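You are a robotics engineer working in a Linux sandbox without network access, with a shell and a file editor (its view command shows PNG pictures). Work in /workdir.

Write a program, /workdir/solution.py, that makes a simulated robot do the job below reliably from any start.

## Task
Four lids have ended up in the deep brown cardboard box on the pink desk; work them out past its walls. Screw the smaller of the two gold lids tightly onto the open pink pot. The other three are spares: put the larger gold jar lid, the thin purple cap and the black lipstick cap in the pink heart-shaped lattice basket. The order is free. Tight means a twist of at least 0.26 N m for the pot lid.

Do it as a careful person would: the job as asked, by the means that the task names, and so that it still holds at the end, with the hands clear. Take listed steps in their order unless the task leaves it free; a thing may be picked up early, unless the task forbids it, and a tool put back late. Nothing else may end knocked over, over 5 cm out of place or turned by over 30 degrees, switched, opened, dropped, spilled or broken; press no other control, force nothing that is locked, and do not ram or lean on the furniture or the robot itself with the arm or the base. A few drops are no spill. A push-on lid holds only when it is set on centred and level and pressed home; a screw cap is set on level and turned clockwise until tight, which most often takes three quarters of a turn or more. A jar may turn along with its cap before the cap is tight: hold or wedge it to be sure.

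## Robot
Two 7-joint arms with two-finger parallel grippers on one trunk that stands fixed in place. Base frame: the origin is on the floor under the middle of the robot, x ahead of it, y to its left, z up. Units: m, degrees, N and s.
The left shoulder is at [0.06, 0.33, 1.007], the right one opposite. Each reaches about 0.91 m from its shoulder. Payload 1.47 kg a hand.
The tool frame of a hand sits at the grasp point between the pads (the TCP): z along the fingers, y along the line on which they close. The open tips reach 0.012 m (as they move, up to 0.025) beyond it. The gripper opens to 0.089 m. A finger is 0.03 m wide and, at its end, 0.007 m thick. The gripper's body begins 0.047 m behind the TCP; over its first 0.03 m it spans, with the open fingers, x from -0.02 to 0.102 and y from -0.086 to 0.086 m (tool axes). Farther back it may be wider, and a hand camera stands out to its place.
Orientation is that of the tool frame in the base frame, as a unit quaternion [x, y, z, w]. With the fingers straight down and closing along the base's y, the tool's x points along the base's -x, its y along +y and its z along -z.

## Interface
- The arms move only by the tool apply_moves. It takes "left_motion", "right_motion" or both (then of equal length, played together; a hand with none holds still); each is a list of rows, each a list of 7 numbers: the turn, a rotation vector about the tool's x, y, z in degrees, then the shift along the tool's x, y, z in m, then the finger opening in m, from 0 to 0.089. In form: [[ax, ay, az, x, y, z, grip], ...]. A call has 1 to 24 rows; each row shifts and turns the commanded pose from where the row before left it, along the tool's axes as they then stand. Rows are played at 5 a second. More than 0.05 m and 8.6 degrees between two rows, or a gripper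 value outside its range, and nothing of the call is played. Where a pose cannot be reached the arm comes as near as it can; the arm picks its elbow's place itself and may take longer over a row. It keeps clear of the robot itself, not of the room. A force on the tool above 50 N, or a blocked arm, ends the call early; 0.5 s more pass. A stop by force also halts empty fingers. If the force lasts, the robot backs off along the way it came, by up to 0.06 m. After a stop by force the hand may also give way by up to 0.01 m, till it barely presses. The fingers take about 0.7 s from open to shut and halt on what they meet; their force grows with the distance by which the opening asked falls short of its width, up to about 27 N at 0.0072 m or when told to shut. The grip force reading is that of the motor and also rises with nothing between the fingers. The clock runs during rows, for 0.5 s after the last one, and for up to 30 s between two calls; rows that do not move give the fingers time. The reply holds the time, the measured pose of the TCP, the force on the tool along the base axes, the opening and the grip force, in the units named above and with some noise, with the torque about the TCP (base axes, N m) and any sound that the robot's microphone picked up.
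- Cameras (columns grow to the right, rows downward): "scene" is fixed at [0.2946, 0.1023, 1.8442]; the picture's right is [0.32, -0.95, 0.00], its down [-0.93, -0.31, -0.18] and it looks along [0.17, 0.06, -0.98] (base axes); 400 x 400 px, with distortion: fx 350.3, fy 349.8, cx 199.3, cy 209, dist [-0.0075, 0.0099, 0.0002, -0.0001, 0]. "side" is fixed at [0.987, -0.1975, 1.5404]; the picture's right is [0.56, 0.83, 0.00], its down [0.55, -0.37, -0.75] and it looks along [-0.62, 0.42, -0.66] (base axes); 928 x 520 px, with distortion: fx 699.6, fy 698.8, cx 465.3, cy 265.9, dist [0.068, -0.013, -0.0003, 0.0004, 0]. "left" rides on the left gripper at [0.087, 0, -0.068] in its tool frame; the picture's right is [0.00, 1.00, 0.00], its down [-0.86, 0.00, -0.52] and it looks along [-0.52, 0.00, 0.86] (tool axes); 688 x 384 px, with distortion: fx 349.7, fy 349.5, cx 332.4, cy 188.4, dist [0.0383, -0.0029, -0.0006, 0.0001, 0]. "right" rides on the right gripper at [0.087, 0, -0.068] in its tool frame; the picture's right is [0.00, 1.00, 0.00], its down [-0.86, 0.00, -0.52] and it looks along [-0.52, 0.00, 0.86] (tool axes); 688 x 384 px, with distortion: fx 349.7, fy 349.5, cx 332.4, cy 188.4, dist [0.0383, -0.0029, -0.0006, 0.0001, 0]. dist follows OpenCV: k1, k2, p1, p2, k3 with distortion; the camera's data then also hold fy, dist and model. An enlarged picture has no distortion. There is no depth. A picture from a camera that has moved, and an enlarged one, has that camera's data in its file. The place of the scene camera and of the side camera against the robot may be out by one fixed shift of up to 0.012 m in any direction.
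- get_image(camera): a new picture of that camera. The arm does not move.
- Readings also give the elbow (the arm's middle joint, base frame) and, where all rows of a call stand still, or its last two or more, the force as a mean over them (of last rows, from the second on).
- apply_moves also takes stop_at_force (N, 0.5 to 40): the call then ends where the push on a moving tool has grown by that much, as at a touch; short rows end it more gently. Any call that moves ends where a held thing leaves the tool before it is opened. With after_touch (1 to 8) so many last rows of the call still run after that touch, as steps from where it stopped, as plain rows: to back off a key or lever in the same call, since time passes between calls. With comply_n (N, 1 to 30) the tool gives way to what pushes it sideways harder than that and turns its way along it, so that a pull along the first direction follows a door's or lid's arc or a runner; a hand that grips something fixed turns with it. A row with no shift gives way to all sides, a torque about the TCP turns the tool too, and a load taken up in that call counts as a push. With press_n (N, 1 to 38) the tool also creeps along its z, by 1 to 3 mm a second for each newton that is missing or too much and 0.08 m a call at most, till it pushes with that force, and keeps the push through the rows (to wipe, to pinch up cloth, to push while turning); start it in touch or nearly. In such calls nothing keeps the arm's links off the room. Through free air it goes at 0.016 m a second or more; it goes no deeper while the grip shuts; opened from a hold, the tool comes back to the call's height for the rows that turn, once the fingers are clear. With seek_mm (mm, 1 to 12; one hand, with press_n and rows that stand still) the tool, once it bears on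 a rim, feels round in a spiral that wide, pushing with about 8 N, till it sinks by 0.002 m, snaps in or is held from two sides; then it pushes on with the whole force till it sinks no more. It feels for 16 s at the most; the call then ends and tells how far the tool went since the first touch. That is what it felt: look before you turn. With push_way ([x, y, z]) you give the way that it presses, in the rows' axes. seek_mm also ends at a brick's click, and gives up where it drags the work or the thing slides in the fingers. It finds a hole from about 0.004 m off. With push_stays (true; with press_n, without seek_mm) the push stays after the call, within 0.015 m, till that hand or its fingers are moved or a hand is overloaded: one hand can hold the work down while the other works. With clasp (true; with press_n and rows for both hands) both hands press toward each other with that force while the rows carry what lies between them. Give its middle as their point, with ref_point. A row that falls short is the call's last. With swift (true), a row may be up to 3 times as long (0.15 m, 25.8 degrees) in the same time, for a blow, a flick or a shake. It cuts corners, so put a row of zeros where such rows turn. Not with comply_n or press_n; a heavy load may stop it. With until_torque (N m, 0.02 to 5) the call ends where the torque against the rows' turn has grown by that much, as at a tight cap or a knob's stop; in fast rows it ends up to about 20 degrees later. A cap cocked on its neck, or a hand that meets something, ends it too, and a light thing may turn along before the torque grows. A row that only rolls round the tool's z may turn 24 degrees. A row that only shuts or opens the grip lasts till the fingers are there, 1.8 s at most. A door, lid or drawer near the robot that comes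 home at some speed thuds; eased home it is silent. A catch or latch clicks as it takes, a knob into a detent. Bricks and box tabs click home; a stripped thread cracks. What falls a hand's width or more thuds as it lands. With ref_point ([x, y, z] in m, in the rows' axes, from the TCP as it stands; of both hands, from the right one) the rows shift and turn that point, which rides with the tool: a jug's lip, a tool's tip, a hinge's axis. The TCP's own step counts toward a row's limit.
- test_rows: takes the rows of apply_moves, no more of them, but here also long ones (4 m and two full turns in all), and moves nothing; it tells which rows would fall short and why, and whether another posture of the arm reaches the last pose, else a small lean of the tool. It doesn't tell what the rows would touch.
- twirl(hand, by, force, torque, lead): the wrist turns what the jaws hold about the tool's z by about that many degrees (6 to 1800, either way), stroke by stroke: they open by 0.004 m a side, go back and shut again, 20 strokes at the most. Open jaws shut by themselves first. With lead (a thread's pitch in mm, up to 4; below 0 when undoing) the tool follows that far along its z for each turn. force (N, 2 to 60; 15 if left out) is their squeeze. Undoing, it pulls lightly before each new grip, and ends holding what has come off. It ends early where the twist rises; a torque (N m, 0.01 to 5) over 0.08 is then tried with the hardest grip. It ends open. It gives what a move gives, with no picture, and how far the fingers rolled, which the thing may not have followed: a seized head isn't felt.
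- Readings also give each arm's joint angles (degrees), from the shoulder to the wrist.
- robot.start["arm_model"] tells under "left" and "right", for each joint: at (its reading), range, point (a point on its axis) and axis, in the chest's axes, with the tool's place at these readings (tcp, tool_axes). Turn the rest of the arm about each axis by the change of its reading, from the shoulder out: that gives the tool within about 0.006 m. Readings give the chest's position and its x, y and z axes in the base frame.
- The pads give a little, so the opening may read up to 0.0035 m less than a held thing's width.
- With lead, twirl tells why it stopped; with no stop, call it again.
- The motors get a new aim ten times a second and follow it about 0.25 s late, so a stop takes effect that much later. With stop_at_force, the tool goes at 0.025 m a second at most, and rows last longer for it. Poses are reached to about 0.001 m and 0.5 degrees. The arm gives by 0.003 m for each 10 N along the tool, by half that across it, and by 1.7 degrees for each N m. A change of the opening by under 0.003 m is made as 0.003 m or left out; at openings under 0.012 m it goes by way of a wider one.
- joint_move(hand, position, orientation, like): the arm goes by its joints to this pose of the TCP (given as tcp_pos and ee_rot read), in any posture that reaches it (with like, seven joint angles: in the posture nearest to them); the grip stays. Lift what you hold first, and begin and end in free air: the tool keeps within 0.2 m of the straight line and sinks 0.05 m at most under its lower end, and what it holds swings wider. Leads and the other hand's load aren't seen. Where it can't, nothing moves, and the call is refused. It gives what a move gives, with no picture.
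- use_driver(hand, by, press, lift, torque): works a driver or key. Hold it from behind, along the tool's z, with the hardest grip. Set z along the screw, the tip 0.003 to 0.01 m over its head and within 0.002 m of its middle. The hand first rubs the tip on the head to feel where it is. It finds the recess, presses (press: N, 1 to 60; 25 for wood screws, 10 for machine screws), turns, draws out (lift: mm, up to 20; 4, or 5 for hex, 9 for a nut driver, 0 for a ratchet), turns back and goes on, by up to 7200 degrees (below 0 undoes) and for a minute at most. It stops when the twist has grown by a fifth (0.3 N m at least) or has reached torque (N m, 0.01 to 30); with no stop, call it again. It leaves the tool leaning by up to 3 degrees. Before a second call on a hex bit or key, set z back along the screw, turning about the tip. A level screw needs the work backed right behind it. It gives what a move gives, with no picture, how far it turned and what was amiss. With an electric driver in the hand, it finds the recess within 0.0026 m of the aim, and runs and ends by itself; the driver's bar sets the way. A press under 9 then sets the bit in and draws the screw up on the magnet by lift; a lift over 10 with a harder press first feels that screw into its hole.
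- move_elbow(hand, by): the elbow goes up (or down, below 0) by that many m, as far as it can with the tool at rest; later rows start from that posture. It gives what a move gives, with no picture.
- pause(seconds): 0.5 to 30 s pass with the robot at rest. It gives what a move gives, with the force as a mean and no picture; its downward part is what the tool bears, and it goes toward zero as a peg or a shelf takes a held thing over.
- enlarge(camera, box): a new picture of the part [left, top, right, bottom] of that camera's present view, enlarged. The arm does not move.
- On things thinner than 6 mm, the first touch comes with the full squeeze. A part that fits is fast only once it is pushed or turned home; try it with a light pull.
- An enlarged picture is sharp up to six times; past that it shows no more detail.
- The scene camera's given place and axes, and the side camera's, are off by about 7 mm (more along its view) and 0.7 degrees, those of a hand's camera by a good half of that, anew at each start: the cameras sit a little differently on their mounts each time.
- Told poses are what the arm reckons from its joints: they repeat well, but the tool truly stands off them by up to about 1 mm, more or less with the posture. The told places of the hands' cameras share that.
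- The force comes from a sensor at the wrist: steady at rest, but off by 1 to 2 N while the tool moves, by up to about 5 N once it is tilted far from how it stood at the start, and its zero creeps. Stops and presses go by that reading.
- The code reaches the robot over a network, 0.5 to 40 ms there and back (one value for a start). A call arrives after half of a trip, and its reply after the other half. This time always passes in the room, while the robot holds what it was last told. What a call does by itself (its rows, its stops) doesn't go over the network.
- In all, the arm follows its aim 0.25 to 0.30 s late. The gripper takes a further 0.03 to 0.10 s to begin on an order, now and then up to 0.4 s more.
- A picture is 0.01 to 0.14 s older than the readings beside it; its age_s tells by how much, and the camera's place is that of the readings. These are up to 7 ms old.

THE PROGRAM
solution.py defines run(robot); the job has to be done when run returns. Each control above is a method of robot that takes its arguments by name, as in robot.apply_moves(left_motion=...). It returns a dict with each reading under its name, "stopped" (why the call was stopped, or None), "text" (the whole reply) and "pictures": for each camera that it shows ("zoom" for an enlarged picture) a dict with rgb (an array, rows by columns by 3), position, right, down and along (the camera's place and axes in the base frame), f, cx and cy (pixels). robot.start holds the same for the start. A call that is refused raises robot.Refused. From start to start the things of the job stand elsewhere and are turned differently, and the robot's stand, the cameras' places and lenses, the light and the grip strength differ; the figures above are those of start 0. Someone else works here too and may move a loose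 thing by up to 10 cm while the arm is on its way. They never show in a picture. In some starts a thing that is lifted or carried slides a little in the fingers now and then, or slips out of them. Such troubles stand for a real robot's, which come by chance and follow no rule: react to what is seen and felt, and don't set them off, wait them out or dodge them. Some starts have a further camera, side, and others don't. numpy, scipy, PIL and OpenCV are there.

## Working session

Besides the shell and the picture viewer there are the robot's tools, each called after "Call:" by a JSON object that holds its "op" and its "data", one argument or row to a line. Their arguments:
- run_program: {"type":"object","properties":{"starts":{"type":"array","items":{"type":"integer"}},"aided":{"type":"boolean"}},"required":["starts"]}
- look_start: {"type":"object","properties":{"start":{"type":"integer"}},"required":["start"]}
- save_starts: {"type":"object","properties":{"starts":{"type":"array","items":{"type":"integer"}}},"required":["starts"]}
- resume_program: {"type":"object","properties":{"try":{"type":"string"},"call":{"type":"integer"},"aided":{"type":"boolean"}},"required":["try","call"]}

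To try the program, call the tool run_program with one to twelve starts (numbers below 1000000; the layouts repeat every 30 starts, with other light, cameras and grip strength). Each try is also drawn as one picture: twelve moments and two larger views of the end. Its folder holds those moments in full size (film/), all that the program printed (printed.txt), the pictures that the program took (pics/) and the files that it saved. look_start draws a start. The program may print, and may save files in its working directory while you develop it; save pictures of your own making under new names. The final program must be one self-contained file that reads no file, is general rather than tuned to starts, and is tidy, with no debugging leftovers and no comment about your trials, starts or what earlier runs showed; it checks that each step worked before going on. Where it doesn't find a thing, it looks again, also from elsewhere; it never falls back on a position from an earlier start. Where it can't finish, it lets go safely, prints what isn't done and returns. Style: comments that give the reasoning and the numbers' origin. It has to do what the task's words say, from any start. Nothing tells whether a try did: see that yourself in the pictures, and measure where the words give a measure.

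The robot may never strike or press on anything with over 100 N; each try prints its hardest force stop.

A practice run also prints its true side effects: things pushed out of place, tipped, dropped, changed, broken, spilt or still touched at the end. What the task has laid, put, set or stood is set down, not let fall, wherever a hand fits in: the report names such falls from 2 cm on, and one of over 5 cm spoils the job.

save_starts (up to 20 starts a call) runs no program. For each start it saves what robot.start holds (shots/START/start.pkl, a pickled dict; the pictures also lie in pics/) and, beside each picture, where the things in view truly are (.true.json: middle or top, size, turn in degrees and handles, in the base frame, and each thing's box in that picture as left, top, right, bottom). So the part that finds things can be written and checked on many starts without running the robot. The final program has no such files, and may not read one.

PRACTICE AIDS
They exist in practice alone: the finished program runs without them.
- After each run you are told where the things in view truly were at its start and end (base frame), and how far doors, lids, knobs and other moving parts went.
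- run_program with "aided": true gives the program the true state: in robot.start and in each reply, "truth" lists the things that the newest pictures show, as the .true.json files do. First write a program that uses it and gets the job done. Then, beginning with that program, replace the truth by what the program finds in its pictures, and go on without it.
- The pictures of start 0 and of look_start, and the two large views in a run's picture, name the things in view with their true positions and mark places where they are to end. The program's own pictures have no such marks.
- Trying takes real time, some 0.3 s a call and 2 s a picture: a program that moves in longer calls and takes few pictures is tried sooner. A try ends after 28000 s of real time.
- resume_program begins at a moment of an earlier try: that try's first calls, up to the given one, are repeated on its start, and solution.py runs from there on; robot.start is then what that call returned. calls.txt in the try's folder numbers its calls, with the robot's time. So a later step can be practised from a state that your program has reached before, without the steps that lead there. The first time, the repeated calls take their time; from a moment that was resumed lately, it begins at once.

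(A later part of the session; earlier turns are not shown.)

```bash
cd /workdir; ls runs | tail -20; cat dev/src/25_find.py; cat dev/src/50_desk.py
```

```text
028_start44
028_start47
028_start49
028_start51
028_start52
028_start53
028_start59
029_start35
030_start60
030_start61
030_start62
030_start63
030_start64
030_start65
030_start66
030_start67
030_start68
030_start69
030_start70
030_start71
# ---------------------------------------------------------------------------- finding things
# A pose is a row of five numbers: x, y, z of the middle, then the yaw and the tilt of the axis in degrees.


def pose_axes(poses):
    return Rotation.from_euler("ZY", poses[..., 3:5], degrees=True).as_matrix()


def put(thing, pose):
    thing.centre, thing.axes = pose[:3].copy(), pose_axes(pose)


def last_pose(thing):
    lying = abs(thing.axes[2, 2]) < 0.5
    return np.r_[thing.centre, bearing(thing.axes[:, 2 if lying else 0]), 90 * lying]


def outline_score(pictures, solid, poses, width, sharp=False, end_only=False):
    """For each pose, how much more the solid's colour shows just inside its outline than just outside:
    the mean round the outline and over the pictures, from -1 to 1. `width` is how far it looks, in m."""
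    axes = pose_axes(poses)
    corners = solid.corners
    following = np.roll(corners, -1, axis=0)
    outward = unit(np.cross(following - corners, Z))
    shares = (np.arange(48 // len(corners)) + 0.5)[:, None, None, None] / (48 // len(corners))
    total = 0.0
    for picture in pictures:
        eye = np.einsum("nj,njk->nk", picture.place - poses[:, :3], axes)
        # A side that faces the camera adds its far edge to the outline, any other side its near edge.
        facing = eye @ outward.T > (corners * outward).sum(1)
        way = np.where(eye[:, 2:] > 0, 1.0, -1.0)
        levels = np.repeat(np.where(facing & (not end_only), -way, way) * solid.length / 2, 2, axis=1)
        ring = np.stack([corners, following], 1).reshape(-1, 3) + levels[..., None] * Z
        start = picture.pixels(poses[:, None, :3] + np.einsum("njk,nmk->nmj", axes, ring))
        run = np.roll(start, -1, axis=1) - start
        length = np.linalg.norm(run, axis=-1)
        out = run[..., ::-1] * [-1, 1] * (way / np.maximum(length, 1e-9))[..., None]
        spots = start + shares * run
        wide = out * max(1.5, picture.size_of(max(width, 0.0025), poses[:, :3].mean(0)))
        contrast = np.tanh(picture.change(solid.colour, spots, wide) / 0.35)
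        if sharp:
            contrast = contrast + np.sqrt(np.abs(picture.change("green", spots, out)) / 40 + 0.05)
        shown = np.maximum((np.isfinite(contrast).mean(0) * length).sum(1), 0.7 * length.sum(1) + 1e-9)
        total += (np.nan_to_num(contrast).mean(0) * length).sum(1) / shown
    return total / len(pictures)


def climb(score, pose, steps, finest=0.0002):
    """Improve a pose by trying its neighbours, in ever smaller steps. Gives the pose and its score."""
    steps = np.array(steps, float)
    around = np.array(list(itertools.product(*[(0, -1, 1) if step else (0,) for step in steps])))
    while True:
        for _ in range(8):
            scores = score(pose + around * steps, steps[:3].max())
            pose = pose + around[scores.argmax()] * steps
            if scores.argmax() == 0:
                break
        if steps[:3].max() <= finest:
            return pose, scores.max()
        steps /= 2


def search(score, poses, steps, finest=0.0002, tries=3):
    """Score all the poses, and refine the best few that lie well apart."""
    if not len(poses):
        return []
    scores = np.concatenate([score(poses[k:k + 1000], max(steps[:3])) for k in range(0, len(poses), 1000)])
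    found = []
    while len(found) < tries and np.isfinite(scores.max()):
        pose = poses[scores.argmax()]
        found.append(climb(score, pose, steps, finest))
        scores[np.linalg.norm(poses[:, :3] - pose[:3], axis=1) < 3 * max(steps[:3])] = -np.inf
    return found


def coloured(pictures, kind, points, limit):
    """Which of the points show this colour in at least half of the pictures that show them at all."""
    unlike = np.array([picture.sample(kind, picture.pixels(points)) for picture in pictures])
    return (unlike < limit).sum(0) >= np.maximum(np.isfinite(unlike).sum(0) / 2, 1)


def turned(points, yaws, tilt=0.0):
    return np.vstack([np.c_[points, np.tile([yaw, tilt], (len(points), 1))] for yaw in yaws])


def thing_score(pictures, thing, poses, width, sharp=False):
    """A glossy side mirrors the floor, so the top's outline counts too; the pot is told by its balm alone."""
    lying = poses[0, 4] > 60
    ends = [True] if thing.colour == "white" else [False] if thing.colour == "purple" or lying else [False, True]
    score = np.mean([outline_score(pictures, thing, poses, width, sharp, end_only) for end_only in ends], axis=0)
    if thing.colour != "black" or sharp:
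        return score
    # A shadow can be as dark as the black cap, but it keeps the hue of what it falls on.
    shares = np.linspace(-0.3, 0.3, 5) if lying else np.array([0.5])
    spine = poses[:, None, :3] + shares[:, None] * thing.length * pose_axes(poses)[:, None, :, 2]
    hues = np.array([picture.sample("hueless", picture.pixels(spine)) for picture in pictures])
    return score * np.nan_to_num(np.clip((0.5 - hues) / 0.2, 0, 1)).mean((0, 2))


def best_of(found):
    return max(found, key=lambda hit: hit[1], default=(None, 0.0))


def spot_cylinder(pictures, thing, places):
    """The best pose of a thing that stands or lies on one of these places, and its score."""
    score = functools.partial(thing_score, pictures, thing)
    kind, limit = {"gold": ("gold", 0.6), "black": ("hueless", 0.5)}.get(thing.colour, (thing.colour, 0.25))
    standing = places[coloured(pictures, kind, places + thing.length * Z, limit)]
    found = search(score, turned(standing + thing.length / 2 * Z, [0]), [0.003, 0.003, 0, 0, 0])
    if thing.length > 3 * thing.radius:
        lying = places[coloured(pictures, kind, places + thing.radius * Z, limit)]
        found += search(score, turned(lying + thing.radius * Z, range(0, 180, 15), 90), [0.003, 0.003, 0, 6, 0])
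    pose, best = best_of(found)
    return (sharpen(pictures, thing, pose) if found else None), best


def spot_again(pictures, thing):
    """The best pose of a thing right by its last one, and its score."""
    last = last_pose(thing)
    pose, score = climb(functools.partial(thing_score, pictures, thing), last, [0.002, 0.002, 0, 4 * thing.lying, 0])
    return sharpen(pictures, thing, pose), score * (apart(pose, last) < 0.006)


def sharpen(pictures, thing, pose):
    """Colour is blurred in these cameras, so the last millimetres go by the edges of brightness too."""
    near = turned(level_grid(pose[:3], 0.003, 0.001), [pose[3]], pose[4])
    score = functools.partial(thing_score, pictures, thing, sharp=True)
    return search(score, near, [0.0005, 0.0005, 0, 0, 0], tries=1)[0][0]


def spot_box(pictures, box, middles, steps, finest):
    """The best pose of the box with its centre near one of these points, and its score."""
    score = functools.partial(outline_score, pictures, box)
    return best_of(search(score, turned(middles, range(0, 180, 15)), steps, finest))


def edge_score(pictures, basket, poses, width):
    """For each pose, how much more the brightness changes across the basket's edges than along them.
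    Its pink is the desk's, so it is told by its long clean edges among the short ones of the lattice."""
    points, ways = basket.edges()
    axes = pose_axes(poses)
    total = 0.0
    for picture in pictures:
        spots, ahead = (picture.pixels(poses[:, None, :3] + np.einsum("njk,mk->nmj", axes, p))
                        for p in (points, points + 0.001 * ways))
        along = unit(ahead - spots + 1e-9) * max(1.2, picture.size_of(width, poses[:, :3].mean(0)))
        change = [np.tanh(np.abs(picture.change("light", spots, way)) / 0.3)
                  for way in (along[..., ::-1] * [-1, 1], along)]
        contrast = change[0] - change[1]
        total += np.nansum(contrast, axis=1) / np.maximum(np.isfinite(contrast).sum(1), 0.7 * len(points))
    return total / len(pictures)


def spot_basket(pictures, basket, middle, reach):
    """The best pose near `middle`, and its score: first by pink lattice all over its walls, then by its edges.
    Its last pose is tried as well."""
    textures = []
    for picture in pictures:
        blur = picture.size_of(0.004, middle)
        light = colour_map(picture.rgb, picture.cast, "light")
        busy = np.minimum(np.abs(light - cv2.GaussianBlur(light, (0, 0), blur)) / 0.1, 1)
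        pink = colour_map(cv2.GaussianBlur(picture.rgb, (0, 0), blur), picture.cast, "pink") < 0.1
        textures.append(np.where(picture.hidden, np.nan, cv2.GaussianBlur(busy * pink, (0, 0), 1.5 * blur)))

    def texture(points):
        cells = [np.moveaxis(picture.pixels(points)[..., ::-1], -1, 0) for picture in pictures]
        values = np.array([ndimage.map_coordinates(*pair, order=0, cval=np.nan) for pair in zip(textures, cells)])
        return np.nansum(values, axis=0) / (np.isfinite(values).sum(0) + 0.5)

    def lattice_score(poses, _width):
        return texture(poses[:, None, :3] + np.einsum("njk,mk->nmj", pose_axes(poses), basket.lattice())).mean(1)

    places = level_grid(middle, reach, 0.015)
    places = places[texture(places + 0.05 * Z) > 0.05]
    score, steps = functools.partial(edge_score, pictures, basket), [0.002, 0.002, 0, 2, 0]
    found = [] if basket.axes is None else [climb(score, last_pose(basket), steps)]
    for pose, _ in search(lattice_score, turned(places, range(0, 180, 20)), [0.016, 0.016, 0, 10, 0], 0.004, tries=5):
        found += search(score, turned(level_grid(pose[:3], 0.018, 0.003), pose[3] + np.arange(-15, 16, 5)), steps)
    return best_of(found)
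# ---------------------------------------------------------------------------- what is on the desk

SEEN = 0.5          # true outlines score 0.55 to 0.95, chance ones up to 0.45
CLEAR = 0.7         # no wrong pose of the right thing scores this much from above
BASKET_SEEN = 0.3   # its true edges score 0.35 to 0.55, chance ones up to 0.25
STILL_THERE = 0.6   # this share of those scores is enough at the very place where a thing was before
SEAT_DEPTH = 0.007  # the lid drops this far over the pot's neck before the threads meet


class DeskTop:
    """The desk as the first pictures show it. As an obstacle it stands for the other things on it. Their height
    is a guess, so the hand keeps off them by choice, but never gives up because of them."""

    STEP, CELLS = 0.005, 241

    def __init__(self, pictures, box):
        foot = box.centre - box.length / 2 * Z
        points = level_grid(foot, self.STEP * (self.CELLS // 2), self.STEP)
        self.origin, self.top = points[0], foot[2] + 0.035
        self.pictures = [picture.split(np.vstack([box.rim(), box.rim() - box.length * Z]))[1] for picture in pictures]
        bare = coloured(self.pictures, "desk", points, 0.08) | (box.inset(points) > -0.02)
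        bare = ndimage.binary_closing(bare.reshape(self.CELLS, -1), np.ones((3, 3)))  # over its trim line
        parts, _ = ndimage.label(bare)
        bare = parts == parts[self.CELLS // 2, self.CELLS // 2]
        hull = cv2.convexHull(cv2.findNonZero(bare.astype(np.uint8)))
        self.extent = cv2.fillConvexPoly(np.zeros(bare.shape), hull, 1)
        self.distances = (ndimage.distance_transform_edt(bare) - ndimage.distance_transform_edt(~bare)) * self.STEP

    def lookup(self, table, points):
        cells = (points - self.origin)[..., 1::-1].reshape(-1, 2) / self.STEP
        return ndimage.map_coordinates(table, cells.T, order=1).reshape(points.shape[:-1])

    def bears(self, points):
        return self.lookup(self.extent, points) > 0.5

    def was_plain(self, points):
        """Whether at least three of the pictures show these points, all with nothing but desk behind them."""
        unlike = np.array([picture.sample("desk", picture.pixels(points)) for picture in self.pictures])
        return ((unlike < 0.08).sum(0) >= 3) & ~(unlike >= 0.08).any(0)

    def free(self, points):
        """The level distance from the nearest edge or other thing; below zero on one."""
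        return self.lookup(self.distances, points)

    def gap(self, points):
        gap = outside(self.free(points), points[..., 2] - self.top)
        return np.maximum(gap, 0.03 * gap)


class Desk:
    """Where things are, kept up to date from the hands' cameras."""

    def __init__(self, robot):
        self.robot, self.readings = robot, dict(robot.start)
        self.arms = [Arm(robot, self.readings, name) for name in ("left", "right")]
        self.box, self.basket = Box(), Basket()
        self.pot = Cylinder("pot", "white", 0.060, 0.044, coloured_width=0.047)
        self.pot_lid = Cylinder("pot lid", "gold", 0.061, 0.014)
        self.jar_lid = Cylinder("jar lid", "gold", 0.082, 0.014)
        self.caps = [Cylinder("purple cap", "purple", 0.016, 0.059), Cylinder("lipstick cap", "black", 0.022, 0.042)]
        self.things = [self.box, self.basket, self.pot, self.pot_lid, self.jar_lid, *self.caps]
        self.top = self.level = None  # the desk top's map and its z
        self.lid_on_pot = False

    @property
    def clear_height(self):
        """A TCP height from which fingers and load pass over all that stands on the desk."""
        return self.level + 0.23

    def other(self, arm):
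        return self.arms[arm is self.arms[0]]

    def nearest(self, point):
        return min(self.arms, key=lambda arm: apart(arm.shoulder, point))

    @property
    def basket_arm(self):
        return self.arms[0] if self.basket.centre is None else self.nearest(self.basket.centre)

    def known(self, *but):
        return [thing for thing in self.things if thing.axes is not None and thing not in but]

    def in_basket(self, points):
        return self.basket.axes is not None and self.basket.inset(points) > 0

    def round(self, thing):
        """What is in the way of a hand at this thing."""
        on_bare_desk = self.box.inset(thing.centre) < 0 < self.top.free(thing.centre)
        others = [Walls(other, thing.centre) if isinstance(other, Container) else other for other in self.known(thing)]
        return others + [self.top] * bool(on_bare_desk)

    def felt(self, thing, height):
        """A touch a little off the expected height corrects the desk's level; higher up, the thing lies on another."""
        on_floor = height < 0.005
        self.level += height * on_floor
        for moved in self.known() if on_floor else [thing]:
            moved.centre = moved.centre + height * Z

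    def bare_place(self):
        """The middle of a patch of plain desk that both arms can reach."""
        points = level_grid(at_height(self.box.centre, self.level), 0.3, 0.005)
        free = [-thing.inset(points) if isinstance(thing, Container) else thing.gap(points) for thing in self.known()]
        free = np.minimum(np.min(np.array(free) - 0.02, axis=0), self.top.free(points)).clip(max=0.07)
        return points[np.argmax(free - sum(arm.stretch(points + 0.03 * Z, FINGERS_DOWN) for arm in self.arms) / 2)]

    def places(self, thing, middle, reach):
        """Points round `middle` on whatever would bear the thing there."""
        points = level_grid(at_height(middle, self.level), reach, 0.004)
        for base in self.known(thing):
            if isinstance(base, Container):
                points[base.inset(points) > 0, 2] += base.FLOOR
            elif base is self.pot or base.flat and base.radius > thing.radius and thing is not self.pot:
                points[apart(points, base.centre) < base.radius, 2] = base.top - SEAT_DEPTH * (base is self.pot)
        if thing is self.pot_lid and self.lid_on_pot:  # the two may have been moved together
            return np.vstack([points, points[points[:, 2] == self.level] + (self.pot.length - SEAT_DEPTH) * Z])
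        return points

    def settle(self, thing, axes):
        """Note where a thing that was let go comes to rest: on its end or its side, on what lies under it."""
        upright = thing.flat or abs(axes[2, 2]) > 0.7
        rise = thing.length / 2 if upright else thing.radius
        put(thing, np.r_[self.places(thing, thing.centre, 0)[-1] + rise * Z, bearing(axes[:, 2]), 90 * (not upright)])

    def spot(self, picture, thing, middle, reach):
        """The best pose of a lid, a cap or the pot, and its score. What is in the box only shows through its top."""
        through, rest = picture.split(self.box.rim())
        pose, score = None, 0.0
        if thing.axes is not None:
            pose, score = spot_again([through if self.box.inset(thing.centre) > 0 else rest], thing)
            if score > CLEAR:
                return pose, score
            if score > SEEN * STILL_THERE:
                middle, reach = thing.centre, 0.04
        places = self.places(thing, middle, reach)
        fresh = spot_cylinder([through], thing, places[self.box.inset(places) > 0])
        if fresh[1] <= SEEN:
            fresh = self.spot_outside(rest, thing, places[(self.box.inset(places) < 0) & self.top.bears(places)])
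        return fresh if fresh[1] > max(SEEN, score + 0.05) else (pose, score)

    def spot_outside(self, picture, thing, places):
        """Other things on the desk have gold and black patches too, so outside the basket those colours have to
        score more. The black cap also has to be seen from steeply above, on what was plain desk at first."""
        black = thing.colour == "black"
        if black:
            steep = apart(places, picture.place) < 0.6 * (picture.place[2] - self.level)
            places = places[self.in_basket(places) | steep & self.top.was_plain(places + thing.radius * Z)]
        pose, score = spot_cylinder([picture], thing, places)
        if pose is None or thing is not self.pot_lid and self.in_basket(pose[:3]):
            return pose, score
        spine = pose[:3] + np.outer([-0.3, 0, 0.3], thing.length * pose_axes(pose)[:, 2])
        doubtful = black and not self.top.was_plain(spine).all() or score < 0.6 and thing.colour in ("black", "gold")
        return (None, 0.0) if doubtful else (pose, score)

    def see(self, picture, thing, middle, reach):
        """Look for a thing within `reach` of a point, and note its place if it shows."""
        if thing is self.basket:
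            needed, (pose, score) = BASKET_SEEN, spot_basket([picture], thing, at_height(middle, self.level), reach)
        elif thing is self.box:
            middles = level_grid(at_height(middle, self.level + thing.length / 2), reach, 0.015)
            needed, (pose, score) = CLEAR, spot_box([picture], thing, middles, [0.008, 0.008, 0, 4, 0], 0.0002)
        else:
            needed, (pose, score) = SEEN, self.spot(picture, thing, middle, reach)
        if score <= needed:  # if it is partly hidden, the older place is the better one
            return score > needed * STILL_THERE and thing.axes is not None and apart(pose, thing.centre) < 0.007
        put(thing, pose)
        if thing is self.pot_lid:
            self.lid_on_pot = pose[2] > self.level + self.pot.length - SEAT_DEPTH
            if self.lid_on_pot:
                put(self.pot, np.r_[pose[:2], self.level + self.pot.length / 2, 0, 0])
        return True

    def view(self, arm, target, distance=0.28, **angles):
        self.other(arm).park()
        return arm.view(at_height(target, self.level + 0.045), distance, self.clear_height, **angles)

    def survey(self):
        """Find the box, measure each hand camera's errors over it, and take a first look at everything."""
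        pictures = [Picture(data) for data in self.robot.start["pictures"].values()]
        box_pose = self.find_box(pictures)
        put(self.box, box_pose)
        self.level = box_pose[2] - self.box.length / 2
        views = self.calibrate([self.look_round(arm) for arm in self.arms])
        box_pose, _ = climb(functools.partial(outline_score, views, self.box), box_pose, [0.008, 0.008, 0.008, 4, 0])
        put(self.box, box_pose)
        self.level = box_pose[2] - self.box.length / 2
        self.top = DeskTop(views, self.box)
        for thing in (self.jar_lid, self.pot_lid, *self.caps, self.pot):
            reach = 0.4 if thing is self.pot else 0.12
            pose, score = best_of([self.spot(picture, thing, self.box.centre, reach) for picture in views])
            if score > SEEN:
                put(thing, pose)

    def find_box(self, pictures):
        """Anywhere in front of the robot, at any usual table height; the arms may be hiding it at first."""
        middles = np.vstack([level_grid(np.array([0.6, 0, z]), 0.6, 0.025) for z in np.arange(0.66, 1.0, 0.04)])
        ring = 0.2 * heading(np.arange(0, 360, 30)) - self.box.length / 2 * Z  # much of it is the pink desk
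        for _ in range(3):
            brown = middles[coloured(pictures, "brown", middles, 0.2)]
            on_desk = brown[coloured(pictures, "pink", brown[:, None] + ring, 0.1).mean(1) > 0.3]
            pose, score = spot_box(pictures, self.box, on_desk, [0.016, 0.016, 0.016, 8, 0], 0.004)
            if score > 0.28:
                return pose
            for arm in self.arms:
                arm.park()
            cameras = self.robot.start["pictures"]
            pictures = [Picture(self.robot.get_image(camera=name)["pictures"][name]) for name in cameras]
        raise Setback("no camera shows the box")

    def look_round(self, arm):
        """Views of one patch from many sides fix most of the mount's error, views of other patches the rest."""
        aside = 0.1 * np.sign(arm.shoulder[1]) * Y
        patch = self.box.centre + aside
        views = [self.view(arm, self.box.centre)]
        views += [self.view(arm, patch, 0.34, side=side, slant=slant)
                  for side, slant in ((-70, -15), (-70, 25), (0, 0), (70, 25), (70, -15))]
        views = [picture for picture in views + [self.view(arm, patch + aside - 0.1 * X, 0.3)] if picture]
        if len(views) < 4:
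            raise Setback(f"the {arm.name} camera cannot be brought over the desk")
        return views

    def calibrate(self, views):
        """Note each hand camera's errors from its views, and give all the views corrected."""
        for arm, own, mount in zip(self.arms, views, mounting_errors(views, at_height(self.box.centre, self.level))):
            arm.mount, arm.cast = mount, np.median([picture.cast for picture in own], axis=0)
            for picture in own:
                picture.correct(mount).cast = arm.cast
        return sum(views, [])

    def look_for(self, arm, thing, looks):
        """Try (arm, place, distance, side, slant) looks until the thing shows; note its neighbours' places too."""
        for looker, place, distance, side, slant in looks:
            picture = self.view(looker, place, distance, side=side, slant=slant)
            if picture is None:
                continue
            if thing is not self.box and apart(self.box.centre, place) < 0.16:
                self.see(picture, self.box, self.box.centre, 0.12)
            if not self.see(picture, thing, place, 0.3):
                continue
            if distance > 0.3 or apart(thing.centre, place) > 0.05:  # only believed if it also shows from right above
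                place, thing.axes = thing.centre, None
                picture = self.view(arm, place) or self.view(self.other(arm), place) or picture
                if not self.see(picture, thing, place, 0.04):
                    continue
            for other in self.known(thing, self.box):
                if apart(other.centre, place) < 0.16 and not (other is self.pot and self.lid_on_pot):
                    self.see(picture, other, other.centre, 0.12)
            return True
        return False

    def revisit(self, arm, thing):
        """Look at a thing's last place from above; glare or a wall may hide it, so then from two other sides."""
        angles = (0, 0), (70, 20), (-70, 20)
        return self.look_for(arm, thing, [(arm, thing.centre, 0.28, side, slant) for side, slant in angles])

    def locate(self, arm, thing):
        """Look at a thing, and search the desk for it if it is gone."""
        if thing.centre is not None and self.revisit(arm, thing):
            return
        thing.axes = None
        places = [] if thing is self.basket else [base.centre for base in self.known() if isinstance(base, Container)]
        places += [self.box.centre + [x, y, 0] for y in (0.25, 0, -0.2) for x in (0.12, -0.12)]
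        if not self.look_for(arm, thing, [(self.nearest(place), place, 0.36, side, slant)
                                          for place in places for side, slant in ((0, 0), (60, 20))]):
            raise Impasse(f"the {thing.name} is not to be seen on the desk")
```

```bash
cd /workdir; for s in 61 62 65 70; do echo == $s; cat runs/030_start$s/printed.txt | head -30; ls runs/030_start$s/pics | grep png | wc -l; done; cat dev/t_basket2.py; cat dev/data.py; cat dev/src/20_picture.py; grep -n "class Basket" -A45 dev/src/15_shapes.py
```

```text
== 61
put the jar lid in the basket: the basket is not to be seen on the desk
put the purple cap in the basket: the basket is not to be seen on the desk
put the lipstick cap in the basket: the basket is not to be seen on the desk
screw the lid onto the pot: the right arm cannot take up the planned pose
screw the lid onto the pot: the right arm cannot take up the planned pose
screw the lid onto the pot: the right arm cannot take up the planned pose
screw the lid onto the pot: the right arm cannot take up the planned pose
put the jar lid in the basket: the basket is not to be seen on the desk
the pot lid is screwed on with a twist of 0.39 N m
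NOT DONE: put the jar lid in the basket
111
== 62
put the jar lid in the basket: the basket is not to be seen on the desk
put the purple cap in the basket: the basket is not to be seen on the desk
put the lipstick cap in the basket: the basket is not to be seen on the desk
screw the lid onto the pot: the pot lid slipped out of the fingers
the pot lid is screwed on with a twist of 0.40 N m
put the jar lid in the basket: the basket is not to be seen on the desk
put the purple cap in the basket: the basket is not to be seen on the desk
put the lipstick cap in the basket: the basket is not to be seen on the desk
NOT DONE: put the jar lid in the basket
NOT DONE: put the purple cap in the basket
NOT DONE: put the lipstick cap in the basket
124
== 65
put the jar lid in the basket: the basket is not to be seen on the desk
the pot lid is screwed on with a twist of 0.39 N m
put the jar lid in the basket: the jar lid slipped out of the fingers
put the jar lid in the basket: the jar lid slipped out of the fingers
67
== 70
put the purple cap in the basket: the purple cap slipped out of the fingers
screw the lid onto the pot: the holding hand missed the pot
screw the lid onto the pot: the holding hand missed the pot
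screw the lid onto the pot: the holding hand missed the pot
screw the lid onto the pot: the holding hand missed the pot
screw the lid onto the pot: the pot lid slipped out of the fingers
the pot lid is screwed on with a twist of 0.42 N m
61
import sys,time;sys.path.insert(0,'/workdir/dev')
from data import *
np.set_printoptions(suppress=True,linewidth=200,precision=0)
S=src()
for s in range(0,30,2):
    d=pickle.load(open(f'/workdir/shots/{s}/start.pkl','rb'));T=truth(s);o=f'{s:2d}'
    for cams in(('scene',),('scene','left','right'),('scene','side','right','left')):
        P=[S.Picture(d['pictures'][c]) for c in cams]
        f=S.spot_basket(P,S.Basket(),T['box']+[.001,.002,0],.55)
        k=[i for i,x in enumerate(f) if S.apart(x[0],T['basket'])<.04]
        r=sorted(f,key=lambda x:-x[2]);kr=[i for i,x in enumerate(r) if S.apart(x[0],T['basket'])<.04]
        o+=f' | rank {k[:1]} rough {kr[:1]} {r[0][2]:.2f} {r[1][2]:.2f}'
    print(o)
import glob,json,cv2,numpy as np,pickle,os,sys,types
def src(*names):
    m=types.ModuleType('s');sys.modules['s']=m
    txt='\n'.join(open(f).read() for f in sorted(glob.glob('/workdir/dev/src/*.py')) if not names or any(n in f for n in names))
    open('/tmp/built.py','w').write(txt)
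    exec(compile(txt,'/tmp/built.py','exec'),m.__dict__);return m
def pic(f):
    c=json.load(open(f[:-4]+'.json'));c['rgb']=cv2.imread(f)[:,:,::-1].copy();return c
RUNS=sorted(glob.glob('/workdir/runs/01[45]_start*'),key=lambda d:int(d.split('start')[-1]))
def views(d,cam): return [pic(f) for f in sorted(glob.glob(f'{d}/pics/*_{cam}.png')) if not os.path.basename(f).startswith('000')]
def truth(s):
    T={}
    for f in glob.glob(f'/workdir/shots/{s%30}/pics/*.true.json'):
        for t in json.load(open(f))['things']: T[t['name']]=np.array(t.get('centre',t.get('top')))
    box=T['marker cap']-[-.045,.06,0];box[2]=.775
    o=lambda x,y,z:box+[x,y,z]
    return dict(box=box,basket=o(.093,.367,0),jar=o(.025,.05,.011),lid=o(.03,-.06,.011),black=o(-.035,0,.025),purple=o(-.045,.06,.0335),pot=T['rose balm pot'])
def plane(p,o,u,v,n,m,res):
    a,b=np.meshgrid((np.arange(n)-n/2)*res,(np.arange(m)-m/2)*res)
    uv=p.pixels(np.array(o)+a[...,None]*np.array(u)+b[...,None]*np.array(v)).astype(np.float32)
    im=cv2.remap(p.rgb[:,:,::-1].copy(),uv[...,0],uv[...,1],cv2.INTER_CUBIC)
    k=int(round(.01/res))
    for i in range(n//2%k,n,k):
        for j in range(m//2%k,m,k): im[j-1:j+1,i-1:i+1]=(0,255,0)
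    cv2.drawMarker(im,(n//2,m//2),(255,0,0),0,15)
    return im
def calibrated(S,d,cam):
    E=pickle.load(open('/workdir/dev/E.pkl','rb'));out=[]
    for v in views(d,cam):
        p=S.Picture(v);place,axes=p.told;rot=axes@S.CAMERA_AXES.T;pos=place-rot@S.CAMERA_PLACE
        p.correct(E[d,cam])
        for side in(1,-1): p.hide(pos+(S.finger_shape(.089)*[1,side,1])@rot.T)
        out.append(p)
    return out
def looks(S,d):
    """(meta, Picture) for each look of a run folder"""
    from pm import files
    F=files(d);out=[]
    with open(d+'/looks.pkl','rb') as f:
        while True:
            try: m=pickle.load(f)
            except EOFError: break
            out.append(m);m['file']=F.get(m['n']);m['dir']=d
    return out
def picture(S,m,hide_held=None):
    p=S.Picture(pic(m['file']),m['cast']).correct(m['mount']);f=S.finger_shape(round(m['width'],3))
    for sh in(f,f*[1,-1,1]): p.hide(m['pos']+sh@m['rot'].T)
    if m['hold'] and (not m['at_held'] if hide_held is None else hide_held):
        p.hide(m['pos']+S.Hold(things(S)[m['hold'][0]],*m['hold'][1:3],0).shape()@m['rot'].T)
    return p
def things(S):
    return {t.name:t for t in [S.Cylinder("pot","white",.06,.044,.047),S.Cylinder("pot lid","gold",.061,.014),S.Cylinder("jar lid","gold",.082,.014),S.Cylinder("lipstick cap","black",.022,.042),S.Cylinder("purple cap","purple",.016,.059),S.Box(),S.Basket()]}
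NAMES={'pot':'rose balm pot','purple cap':'marker cap','basket':'lattice basket','box':'open mailing box'}
def true(m,name):
    t=m['truth'].get(NAMES.get(name,name));return None if t is None else np.array(t.get('centre',t.get('top')))

_src0=src
def src(*a,**k):
    S=_src0(*a,**k)
    def on_level(self,pixels,z):
        rays=self.own_rays(pixels)@self.axes.T
        return self.place+rays*((z-self.place[2])/rays[:,2:])
    S.Picture.on_level=on_level
    return S
# ---------------------------------------------------------------------------- pictures

DESK_PINK = (0.52, 0.10)  # log(red/green) and log(blue/green) of the desk in neutral light


class Picture:
    """A camera picture that maps between pixels and the base frame."""

    def __init__(self, data, cast=None):
        self.rgb = np.ascontiguousarray(data["rgb"], np.uint8)
        self.cast = colour_cast(self.rgb) if cast is None else cast
        self.focal = np.array([data["f"], data.get("fy", data["f"])])
        self.middle = np.array([data["cx"], data["cy"]])
        self.lens = np.array(data.get("dist", np.zeros(5)), float)
        self.told = (np.array(data["position"], float),
                     Rotation.from_matrix(np.array([data["right"], data["down"], data["along"]]).T).as_matrix())
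        self.place, self.axes = self.told
        self.hidden = np.zeros(self.rgb.shape[:2], np.uint8)
        self.maps = {}

    def correct(self, error):
        """Apply a mounting error: a shift (m) and a turn (rad), both in the camera's own axes."""
        place, axes = self.told
        self.place, self.axes = place + axes @ error[:3], axes @ Rotation.from_rotvec(error[3:]).as_matrix()
        return self

    def covered_by(self, points):
        """The pixels that a convex body covers."""
        hull = cv2.convexHull(self.pixels(points).round().astype(np.int32))
        return cv2.fillConvexPoly(np.zeros(self.hidden.shape, np.uint8), hull, 1)

    def hide(self, points):
        """Leave out what a finger or a load covers, and 7 pixels round it."""
        ahead = points[(points - self.place) @ self.axes[:, 2] > 0.03]
        self.hidden |= cv2.dilate(self.covered_by(ahead), disc(15))

    def split(self, rim):
        """Two copies: one that shows only what is seen through an opening, one that shows only the rest."""
        through, rest, opening = copy.copy(self), copy.copy(self), self.covered_by(rim)
        through.hidden, through.maps = self.hidden | (1 - opening), {}
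        rest.hidden, rest.maps = self.hidden | opening, {}
        return through, rest

    def pixels(self, points):
        local = (points - self.place) @ self.axes
        # Far outside the picture the lens formula folds back, so such points are held at its border.
        x, y = np.moveaxis(np.clip(local[..., :2] / np.maximum(local[..., 2:], 1e-3), -1.5, 1.5), -1, 0)
        k1, k2, p1, p2, k3 = self.lens
        r2 = x * x + y * y
        radial = 1 + r2 * (k1 + r2 * (k2 + r2 * k3))
        return np.stack([x * radial + 2 * p1 * x * y + p2 * (r2 + 2 * x * x),
                         y * radial + 2 * p2 * x * y + p1 * (r2 + 2 * y * y)], -1) * self.focal + self.middle

    def own_rays(self, pixels):
        matrix = np.array([[self.focal[0], 0, self.middle[0]], [0, self.focal[1], self.middle[1]], [0, 0, 1]])
        flat = cv2.undistortPoints(np.asarray(pixels, float).reshape(-1, 1, 2), matrix, self.lens)[:, 0]
        return unit(np.c_[flat, np.ones(len(flat))])

    def size_of(self, length, point):
        return length * self.focal[0] / max((point - self.place) @ self.axes[:, 2], 0.05)

    def sample(self, kind, pixels):
        """The map of this kind at these pixels; NaN where the picture shows nothing."""
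        if kind not in self.maps:
            self.maps[kind] = np.where(self.hidden, np.nan, colour_map(self.rgb, self.cast, kind)).astype(np.float32)
        return ndimage.map_coordinates(self.maps[kind], [pixels[..., 1], pixels[..., 0]], order=1, cval=np.nan)

    def change(self, kind, pixels, step):
        """By how much that map rises from one step before these pixels to one step past them."""
        return self.sample(kind, pixels + step) - self.sample(kind, pixels - step)


def disc(size):
    return cv2.getStructuringElement(cv2.MORPH_ELLIPSE, (size, size))


def log_colours(rgb, blur=0.8, offset=6.0):
    """The logarithms of red/green, of blue/green and of green. The two ratios hardly change in a shadow;
    the blur and the offset keep the grain of dark pixels down."""
    red, green, blue = np.moveaxis(np.log(cv2.GaussianBlur(rgb.astype(np.float32), (0, 0), blur) + offset), -1, 0)
    return red - green, blue - green, green


def colour_cast(rgb):
    """What the light and the camera add to the two ratios, judged by the desk's pink."""
    reddish, bluish, _ = log_colours(rgb)
    desk = (reddish > 0.3) & (reddish + bluish > 0.3) & (rgb[..., 0] > 70) & (rgb.max(-1) < 240)
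    return np.median([reddish[desk], bluish[desk]], axis=1) - DESK_PINK if desk.mean() > 0.02 else np.zeros(2)


def colour_map(rgb, cast, kind):
    """How unlike the named colour each pixel is; the numbers are each paint's ratios in neutral light."""
    dark = kind in ("black", "hueless")
    reddish, bluish, green = log_colours(rgb, 1.2, 1.5) if dark else log_colours(rgb)
    reddish, bluish = reddish - cast[0], bluish - cast[1]
    if dark:
        hue = np.hypot(np.maximum(np.abs(reddish - 0.2) - 0.15, 0), bluish - 0.03)
        shade = cv2.morphologyEx(green, cv2.MORPH_OPEN, disc(9))  # without the narrow highlight along a glossy cap
        if kind == "black":
            return np.minimum(hue, 0.6) + np.maximum(shade - np.log(10), 0) / 2
        return cv2.dilate(hue + np.maximum(shade - np.log(70), 0) / 2, disc(5))  # without the seams between two colours
    if kind == "gold":  # card is nearly as yellow, but darker; a highlight washes the yellow out, but outshines card
        yellow = np.clip(-bluish, 0, 1)
        shine = 0.45 * np.maximum(green - np.log(20), 0) * yellow + 1.2 * np.clip(green - np.log(170), 0, 2 * yellow)
        glare = np.clip((cv2.GaussianBlur(rgb, (0, 0), 0.8).min(-1) - 235.0) / 15, 0, 1)
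        return bluish + 1.0 - shine - 0.5 * glare
    if kind == "brown":
        return np.hypot(reddish - 0.22, np.maximum(bluish + 0.4, 0))
    if kind == "purple":  # both ratios grow on its shaded side
        return np.hypot(np.maximum(np.abs(reddish - 0.45 * bluish) - 0.1, 0), np.minimum(bluish - 0.5, 0))
    if kind == "white":
        return np.hypot(np.hypot(reddish - 0.03, bluish + 0.08), 0.5 * np.minimum(green - np.log(130), 0))
    if kind == "desk":  # glare fades its pink toward white; no shadow on it is as dark as its image in black gloss
        least = 0.35 * np.clip((np.log(200) - green) / 0.5, 0, 1)
        off_hue = np.hypot(np.minimum(reddish - least, 0), np.maximum(np.abs(bluish - reddish / 5) - 0.08, 0))
        return off_hue + np.maximum(np.log(30) - green, 0)
    if kind == "pink":
        return np.hypot(np.minimum(reddish - 0.3, 0), np.minimum(bluish + 0.08, 0))
    return np.exp(green) if kind == "green" else green


def shared_features(pictures, middle):
    """Match features between each two pictures. All are first redrawn as the level through `middle`
    would look from straight above, so that one feature has the same look and nearly the same place in all.
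    Gives for each match the numbers of the two pictures, and the two rays in their cameras' own axes."""
    step = 0.001
    plan = level_grid(middle, 0.42, step).reshape(841, 841, 3)
    sift = cv2.SIFT_create(contrastThreshold=0.015)
    features = []
    for number, picture in enumerate(pictures):
        view = picture.sample("green", picture.pixels(plan))
        clear = cv2.erode(np.isfinite(view).astype(np.uint8), np.ones((13, 13)))
        view = np.nan_to_num(view).clip(0, 255).astype(np.uint8)
        upright = [cv2.KeyPoint(*pt, size, 0, 0, octave)
                   for pt, size, octave in {(k.pt, k.size, k.octave) for k in sift.detect(view, clear)}]
        keys, looks = sift.compute(view, upright)
        if len(keys) > 10:
            # OpenCV's SIFT reports its points a quarter of a pixel too far right and down.
            places = plan[0, 0] + np.array([[k.pt[0] - 0.25, k.pt[1] - 0.25, 0] for k in keys]) * step
            features.append((number, places, picture.own_rays(picture.pixels(places)), looks))
    numbers, rays = [], []
    for (a, places_a, rays_a, looks_a), (b, places_b, rays_b, looks_b) in itertools.combinations(features, 2):
        unlike = cdist(looks_a, looks_b) + 1000 * (cdist(places_a, places_b) > 0.08)
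        best, second = np.sort(unlike, axis=1)[:, :2].T
        good = (best < 0.8 * second) & (best < 280)
        numbers += [(a, b)] * good.sum()
        rays.append(np.stack([rays_a[good], rays_b[unlike.argmin(1)[good]]], 1))
    return np.array(numbers), np.concatenate(rays)


def mounting_errors(views, middle):
    """How each hand camera truly sits on its mount, from the rule that the rays to one feature must meet.
    `views` holds each camera's pictures. They are solved together, since one may see little but plain desk."""
    pictures = [picture.correct(np.zeros(6)) for own in views for picture in own]
    cameras = np.repeat(range(len(views)), [len(own) for own in views])
    numbers, rays = shared_features(pictures, middle)
    told_places, told_axes = (np.array(part) for part in zip(*(picture.told for picture in pictures)))
    # The unknowns count in units of their told spread: first each mount's, then each arm pose's.
    spread = np.repeat([[0.003, 0.005]] * len(views) + [[0.0004, 0.0007]] * len(pictures), 3, axis=1)

    def misses(unknowns):
        errors = unknowns.reshape(-1, 6) * spread
        errors = errors[cameras] + errors[len(views):]
        places = (told_places + rotate(told_axes, errors[:, :3]))[numbers]
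        axes = (told_axes @ Rotation.from_rotvec(errors[:, 3:]).as_matrix())[numbers]
        base = unit(places[:, 1] - places[:, 0])
        across = np.cross(base[:, None], rotate(axes, rays))
        skew = (np.cross(across[:, 0], across[:, 1]) * base).sum(1)
        return pictures[0].focal[0] * skew / np.linalg.norm(across, axis=(1, 2))

    unknowns = np.zeros(spread.size)
    for scale in (8.0, 4.0, 2.0, 1.0, 0.7, 0.5, 0.5):  # pixels; false matches lose their weight step by step
        weight = 1 / (1 + (misses(unknowns) / scale) ** 2) / min(scale, 1.0)
        unknowns = least_squares(lambda u: np.r_[weight * misses(u), u], unknowns, method="lm").x
    return (unknowns.reshape(-1, 6) * spread)[:len(views)]
77:class Basket(Container):
78-    """The lattice basket, long along its own y; `centre` is the middle of its foot. Its end walls are
79-    low, and its long walls rise from their height in half an ellipse with a solid rim."""
80-
81-    name = "basket"
82-    INNER, WALL = np.array([0.042, 0.0725]), 0.007
83-    OUTER = np.array([0.049, 0.077])
84-    END_HEIGHT = 0.075
85-    ARCH_RISE = 0.056
86-
87-    @property
88-    def top(self):
89-        return self.centre[2] + self.END_HEIGHT + self.ARCH_RISE
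90-
91-    def gap(self, points):
92-        x, y, z = np.moveaxis(self.local(points), -1, 0)
93-        x, y, rise = np.abs(x), np.abs(y), np.maximum(z - self.END_HEIGHT, 0)
94-        past_arch = (np.hypot(y / self.OUTER[1], rise / self.ARCH_RISE) - 1) * self.ARCH_RISE
95-        long_walls = outside(np.maximum(self.INNER[0] - x, x - self.OUTER[0]), past_arch)
96-        end_walls = outside(np.maximum(self.INNER[1] - y, y - self.OUTER[1]),
97-                            np.maximum(x - self.OUTER[0], z - self.END_HEIGHT))
98-        return np.minimum(long_walls, end_walls)
99-
100-    def edges(self):
101-        """Points on the edges of its rims and of its floor, and the way each edge runs there."""
102-        angle = np.radians(np.linspace(15, 165, 21))
103-        arch = np.c_[0 * angle, self.OUTER[1] * np.cos(angle), self.END_HEIGHT + self.ARCH_RISE * np.sin(angle)]
104-        curves = []
105-        for x, y in (self.INNER, self.OUTER, -self.INNER, -self.OUTER):
106-            curves += [arch + [x, 0, 0], line([-0.036, y, self.END_HEIGHT], [0.036, y, self.END_HEIGHT], 0.008)]
107-        for x, y in (self.INNER + 0.001, -self.INNER - 0.001):
108-            curves += [line([x, -0.06, self.FLOOR], [x, 0.06, self.FLOOR], 0.008),
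109-                       line([-0.036, y, self.FLOOR], [0.036, y, self.FLOOR], 0.008)]
110-        return np.vstack(curves), unit(np.vstack([np.gradient(curve, axis=0) for curve in curves]))
111-
112-    def lattice(self):
113-        """Points spread over its four walls."""
114-        return np.array([*itertools.product((-0.045, 0.045), (-0.05, -0.017, 0.017, 0.05), (0.02, 0.06, 0.1)),
115-                         *itertools.product((-0.02, 0.02), (-0.075, 0.075), (0.02, 0.055))])
116-
117-
118-class Walls:
119-    """A container as an obstacle to work at a place: all that lies beyond its walls from there counts as solid."""
120-
121-    def __init__(self, container, place):
122-        self.container, self.top, self.inside = container, container.top, container.inset(place) > 0
```

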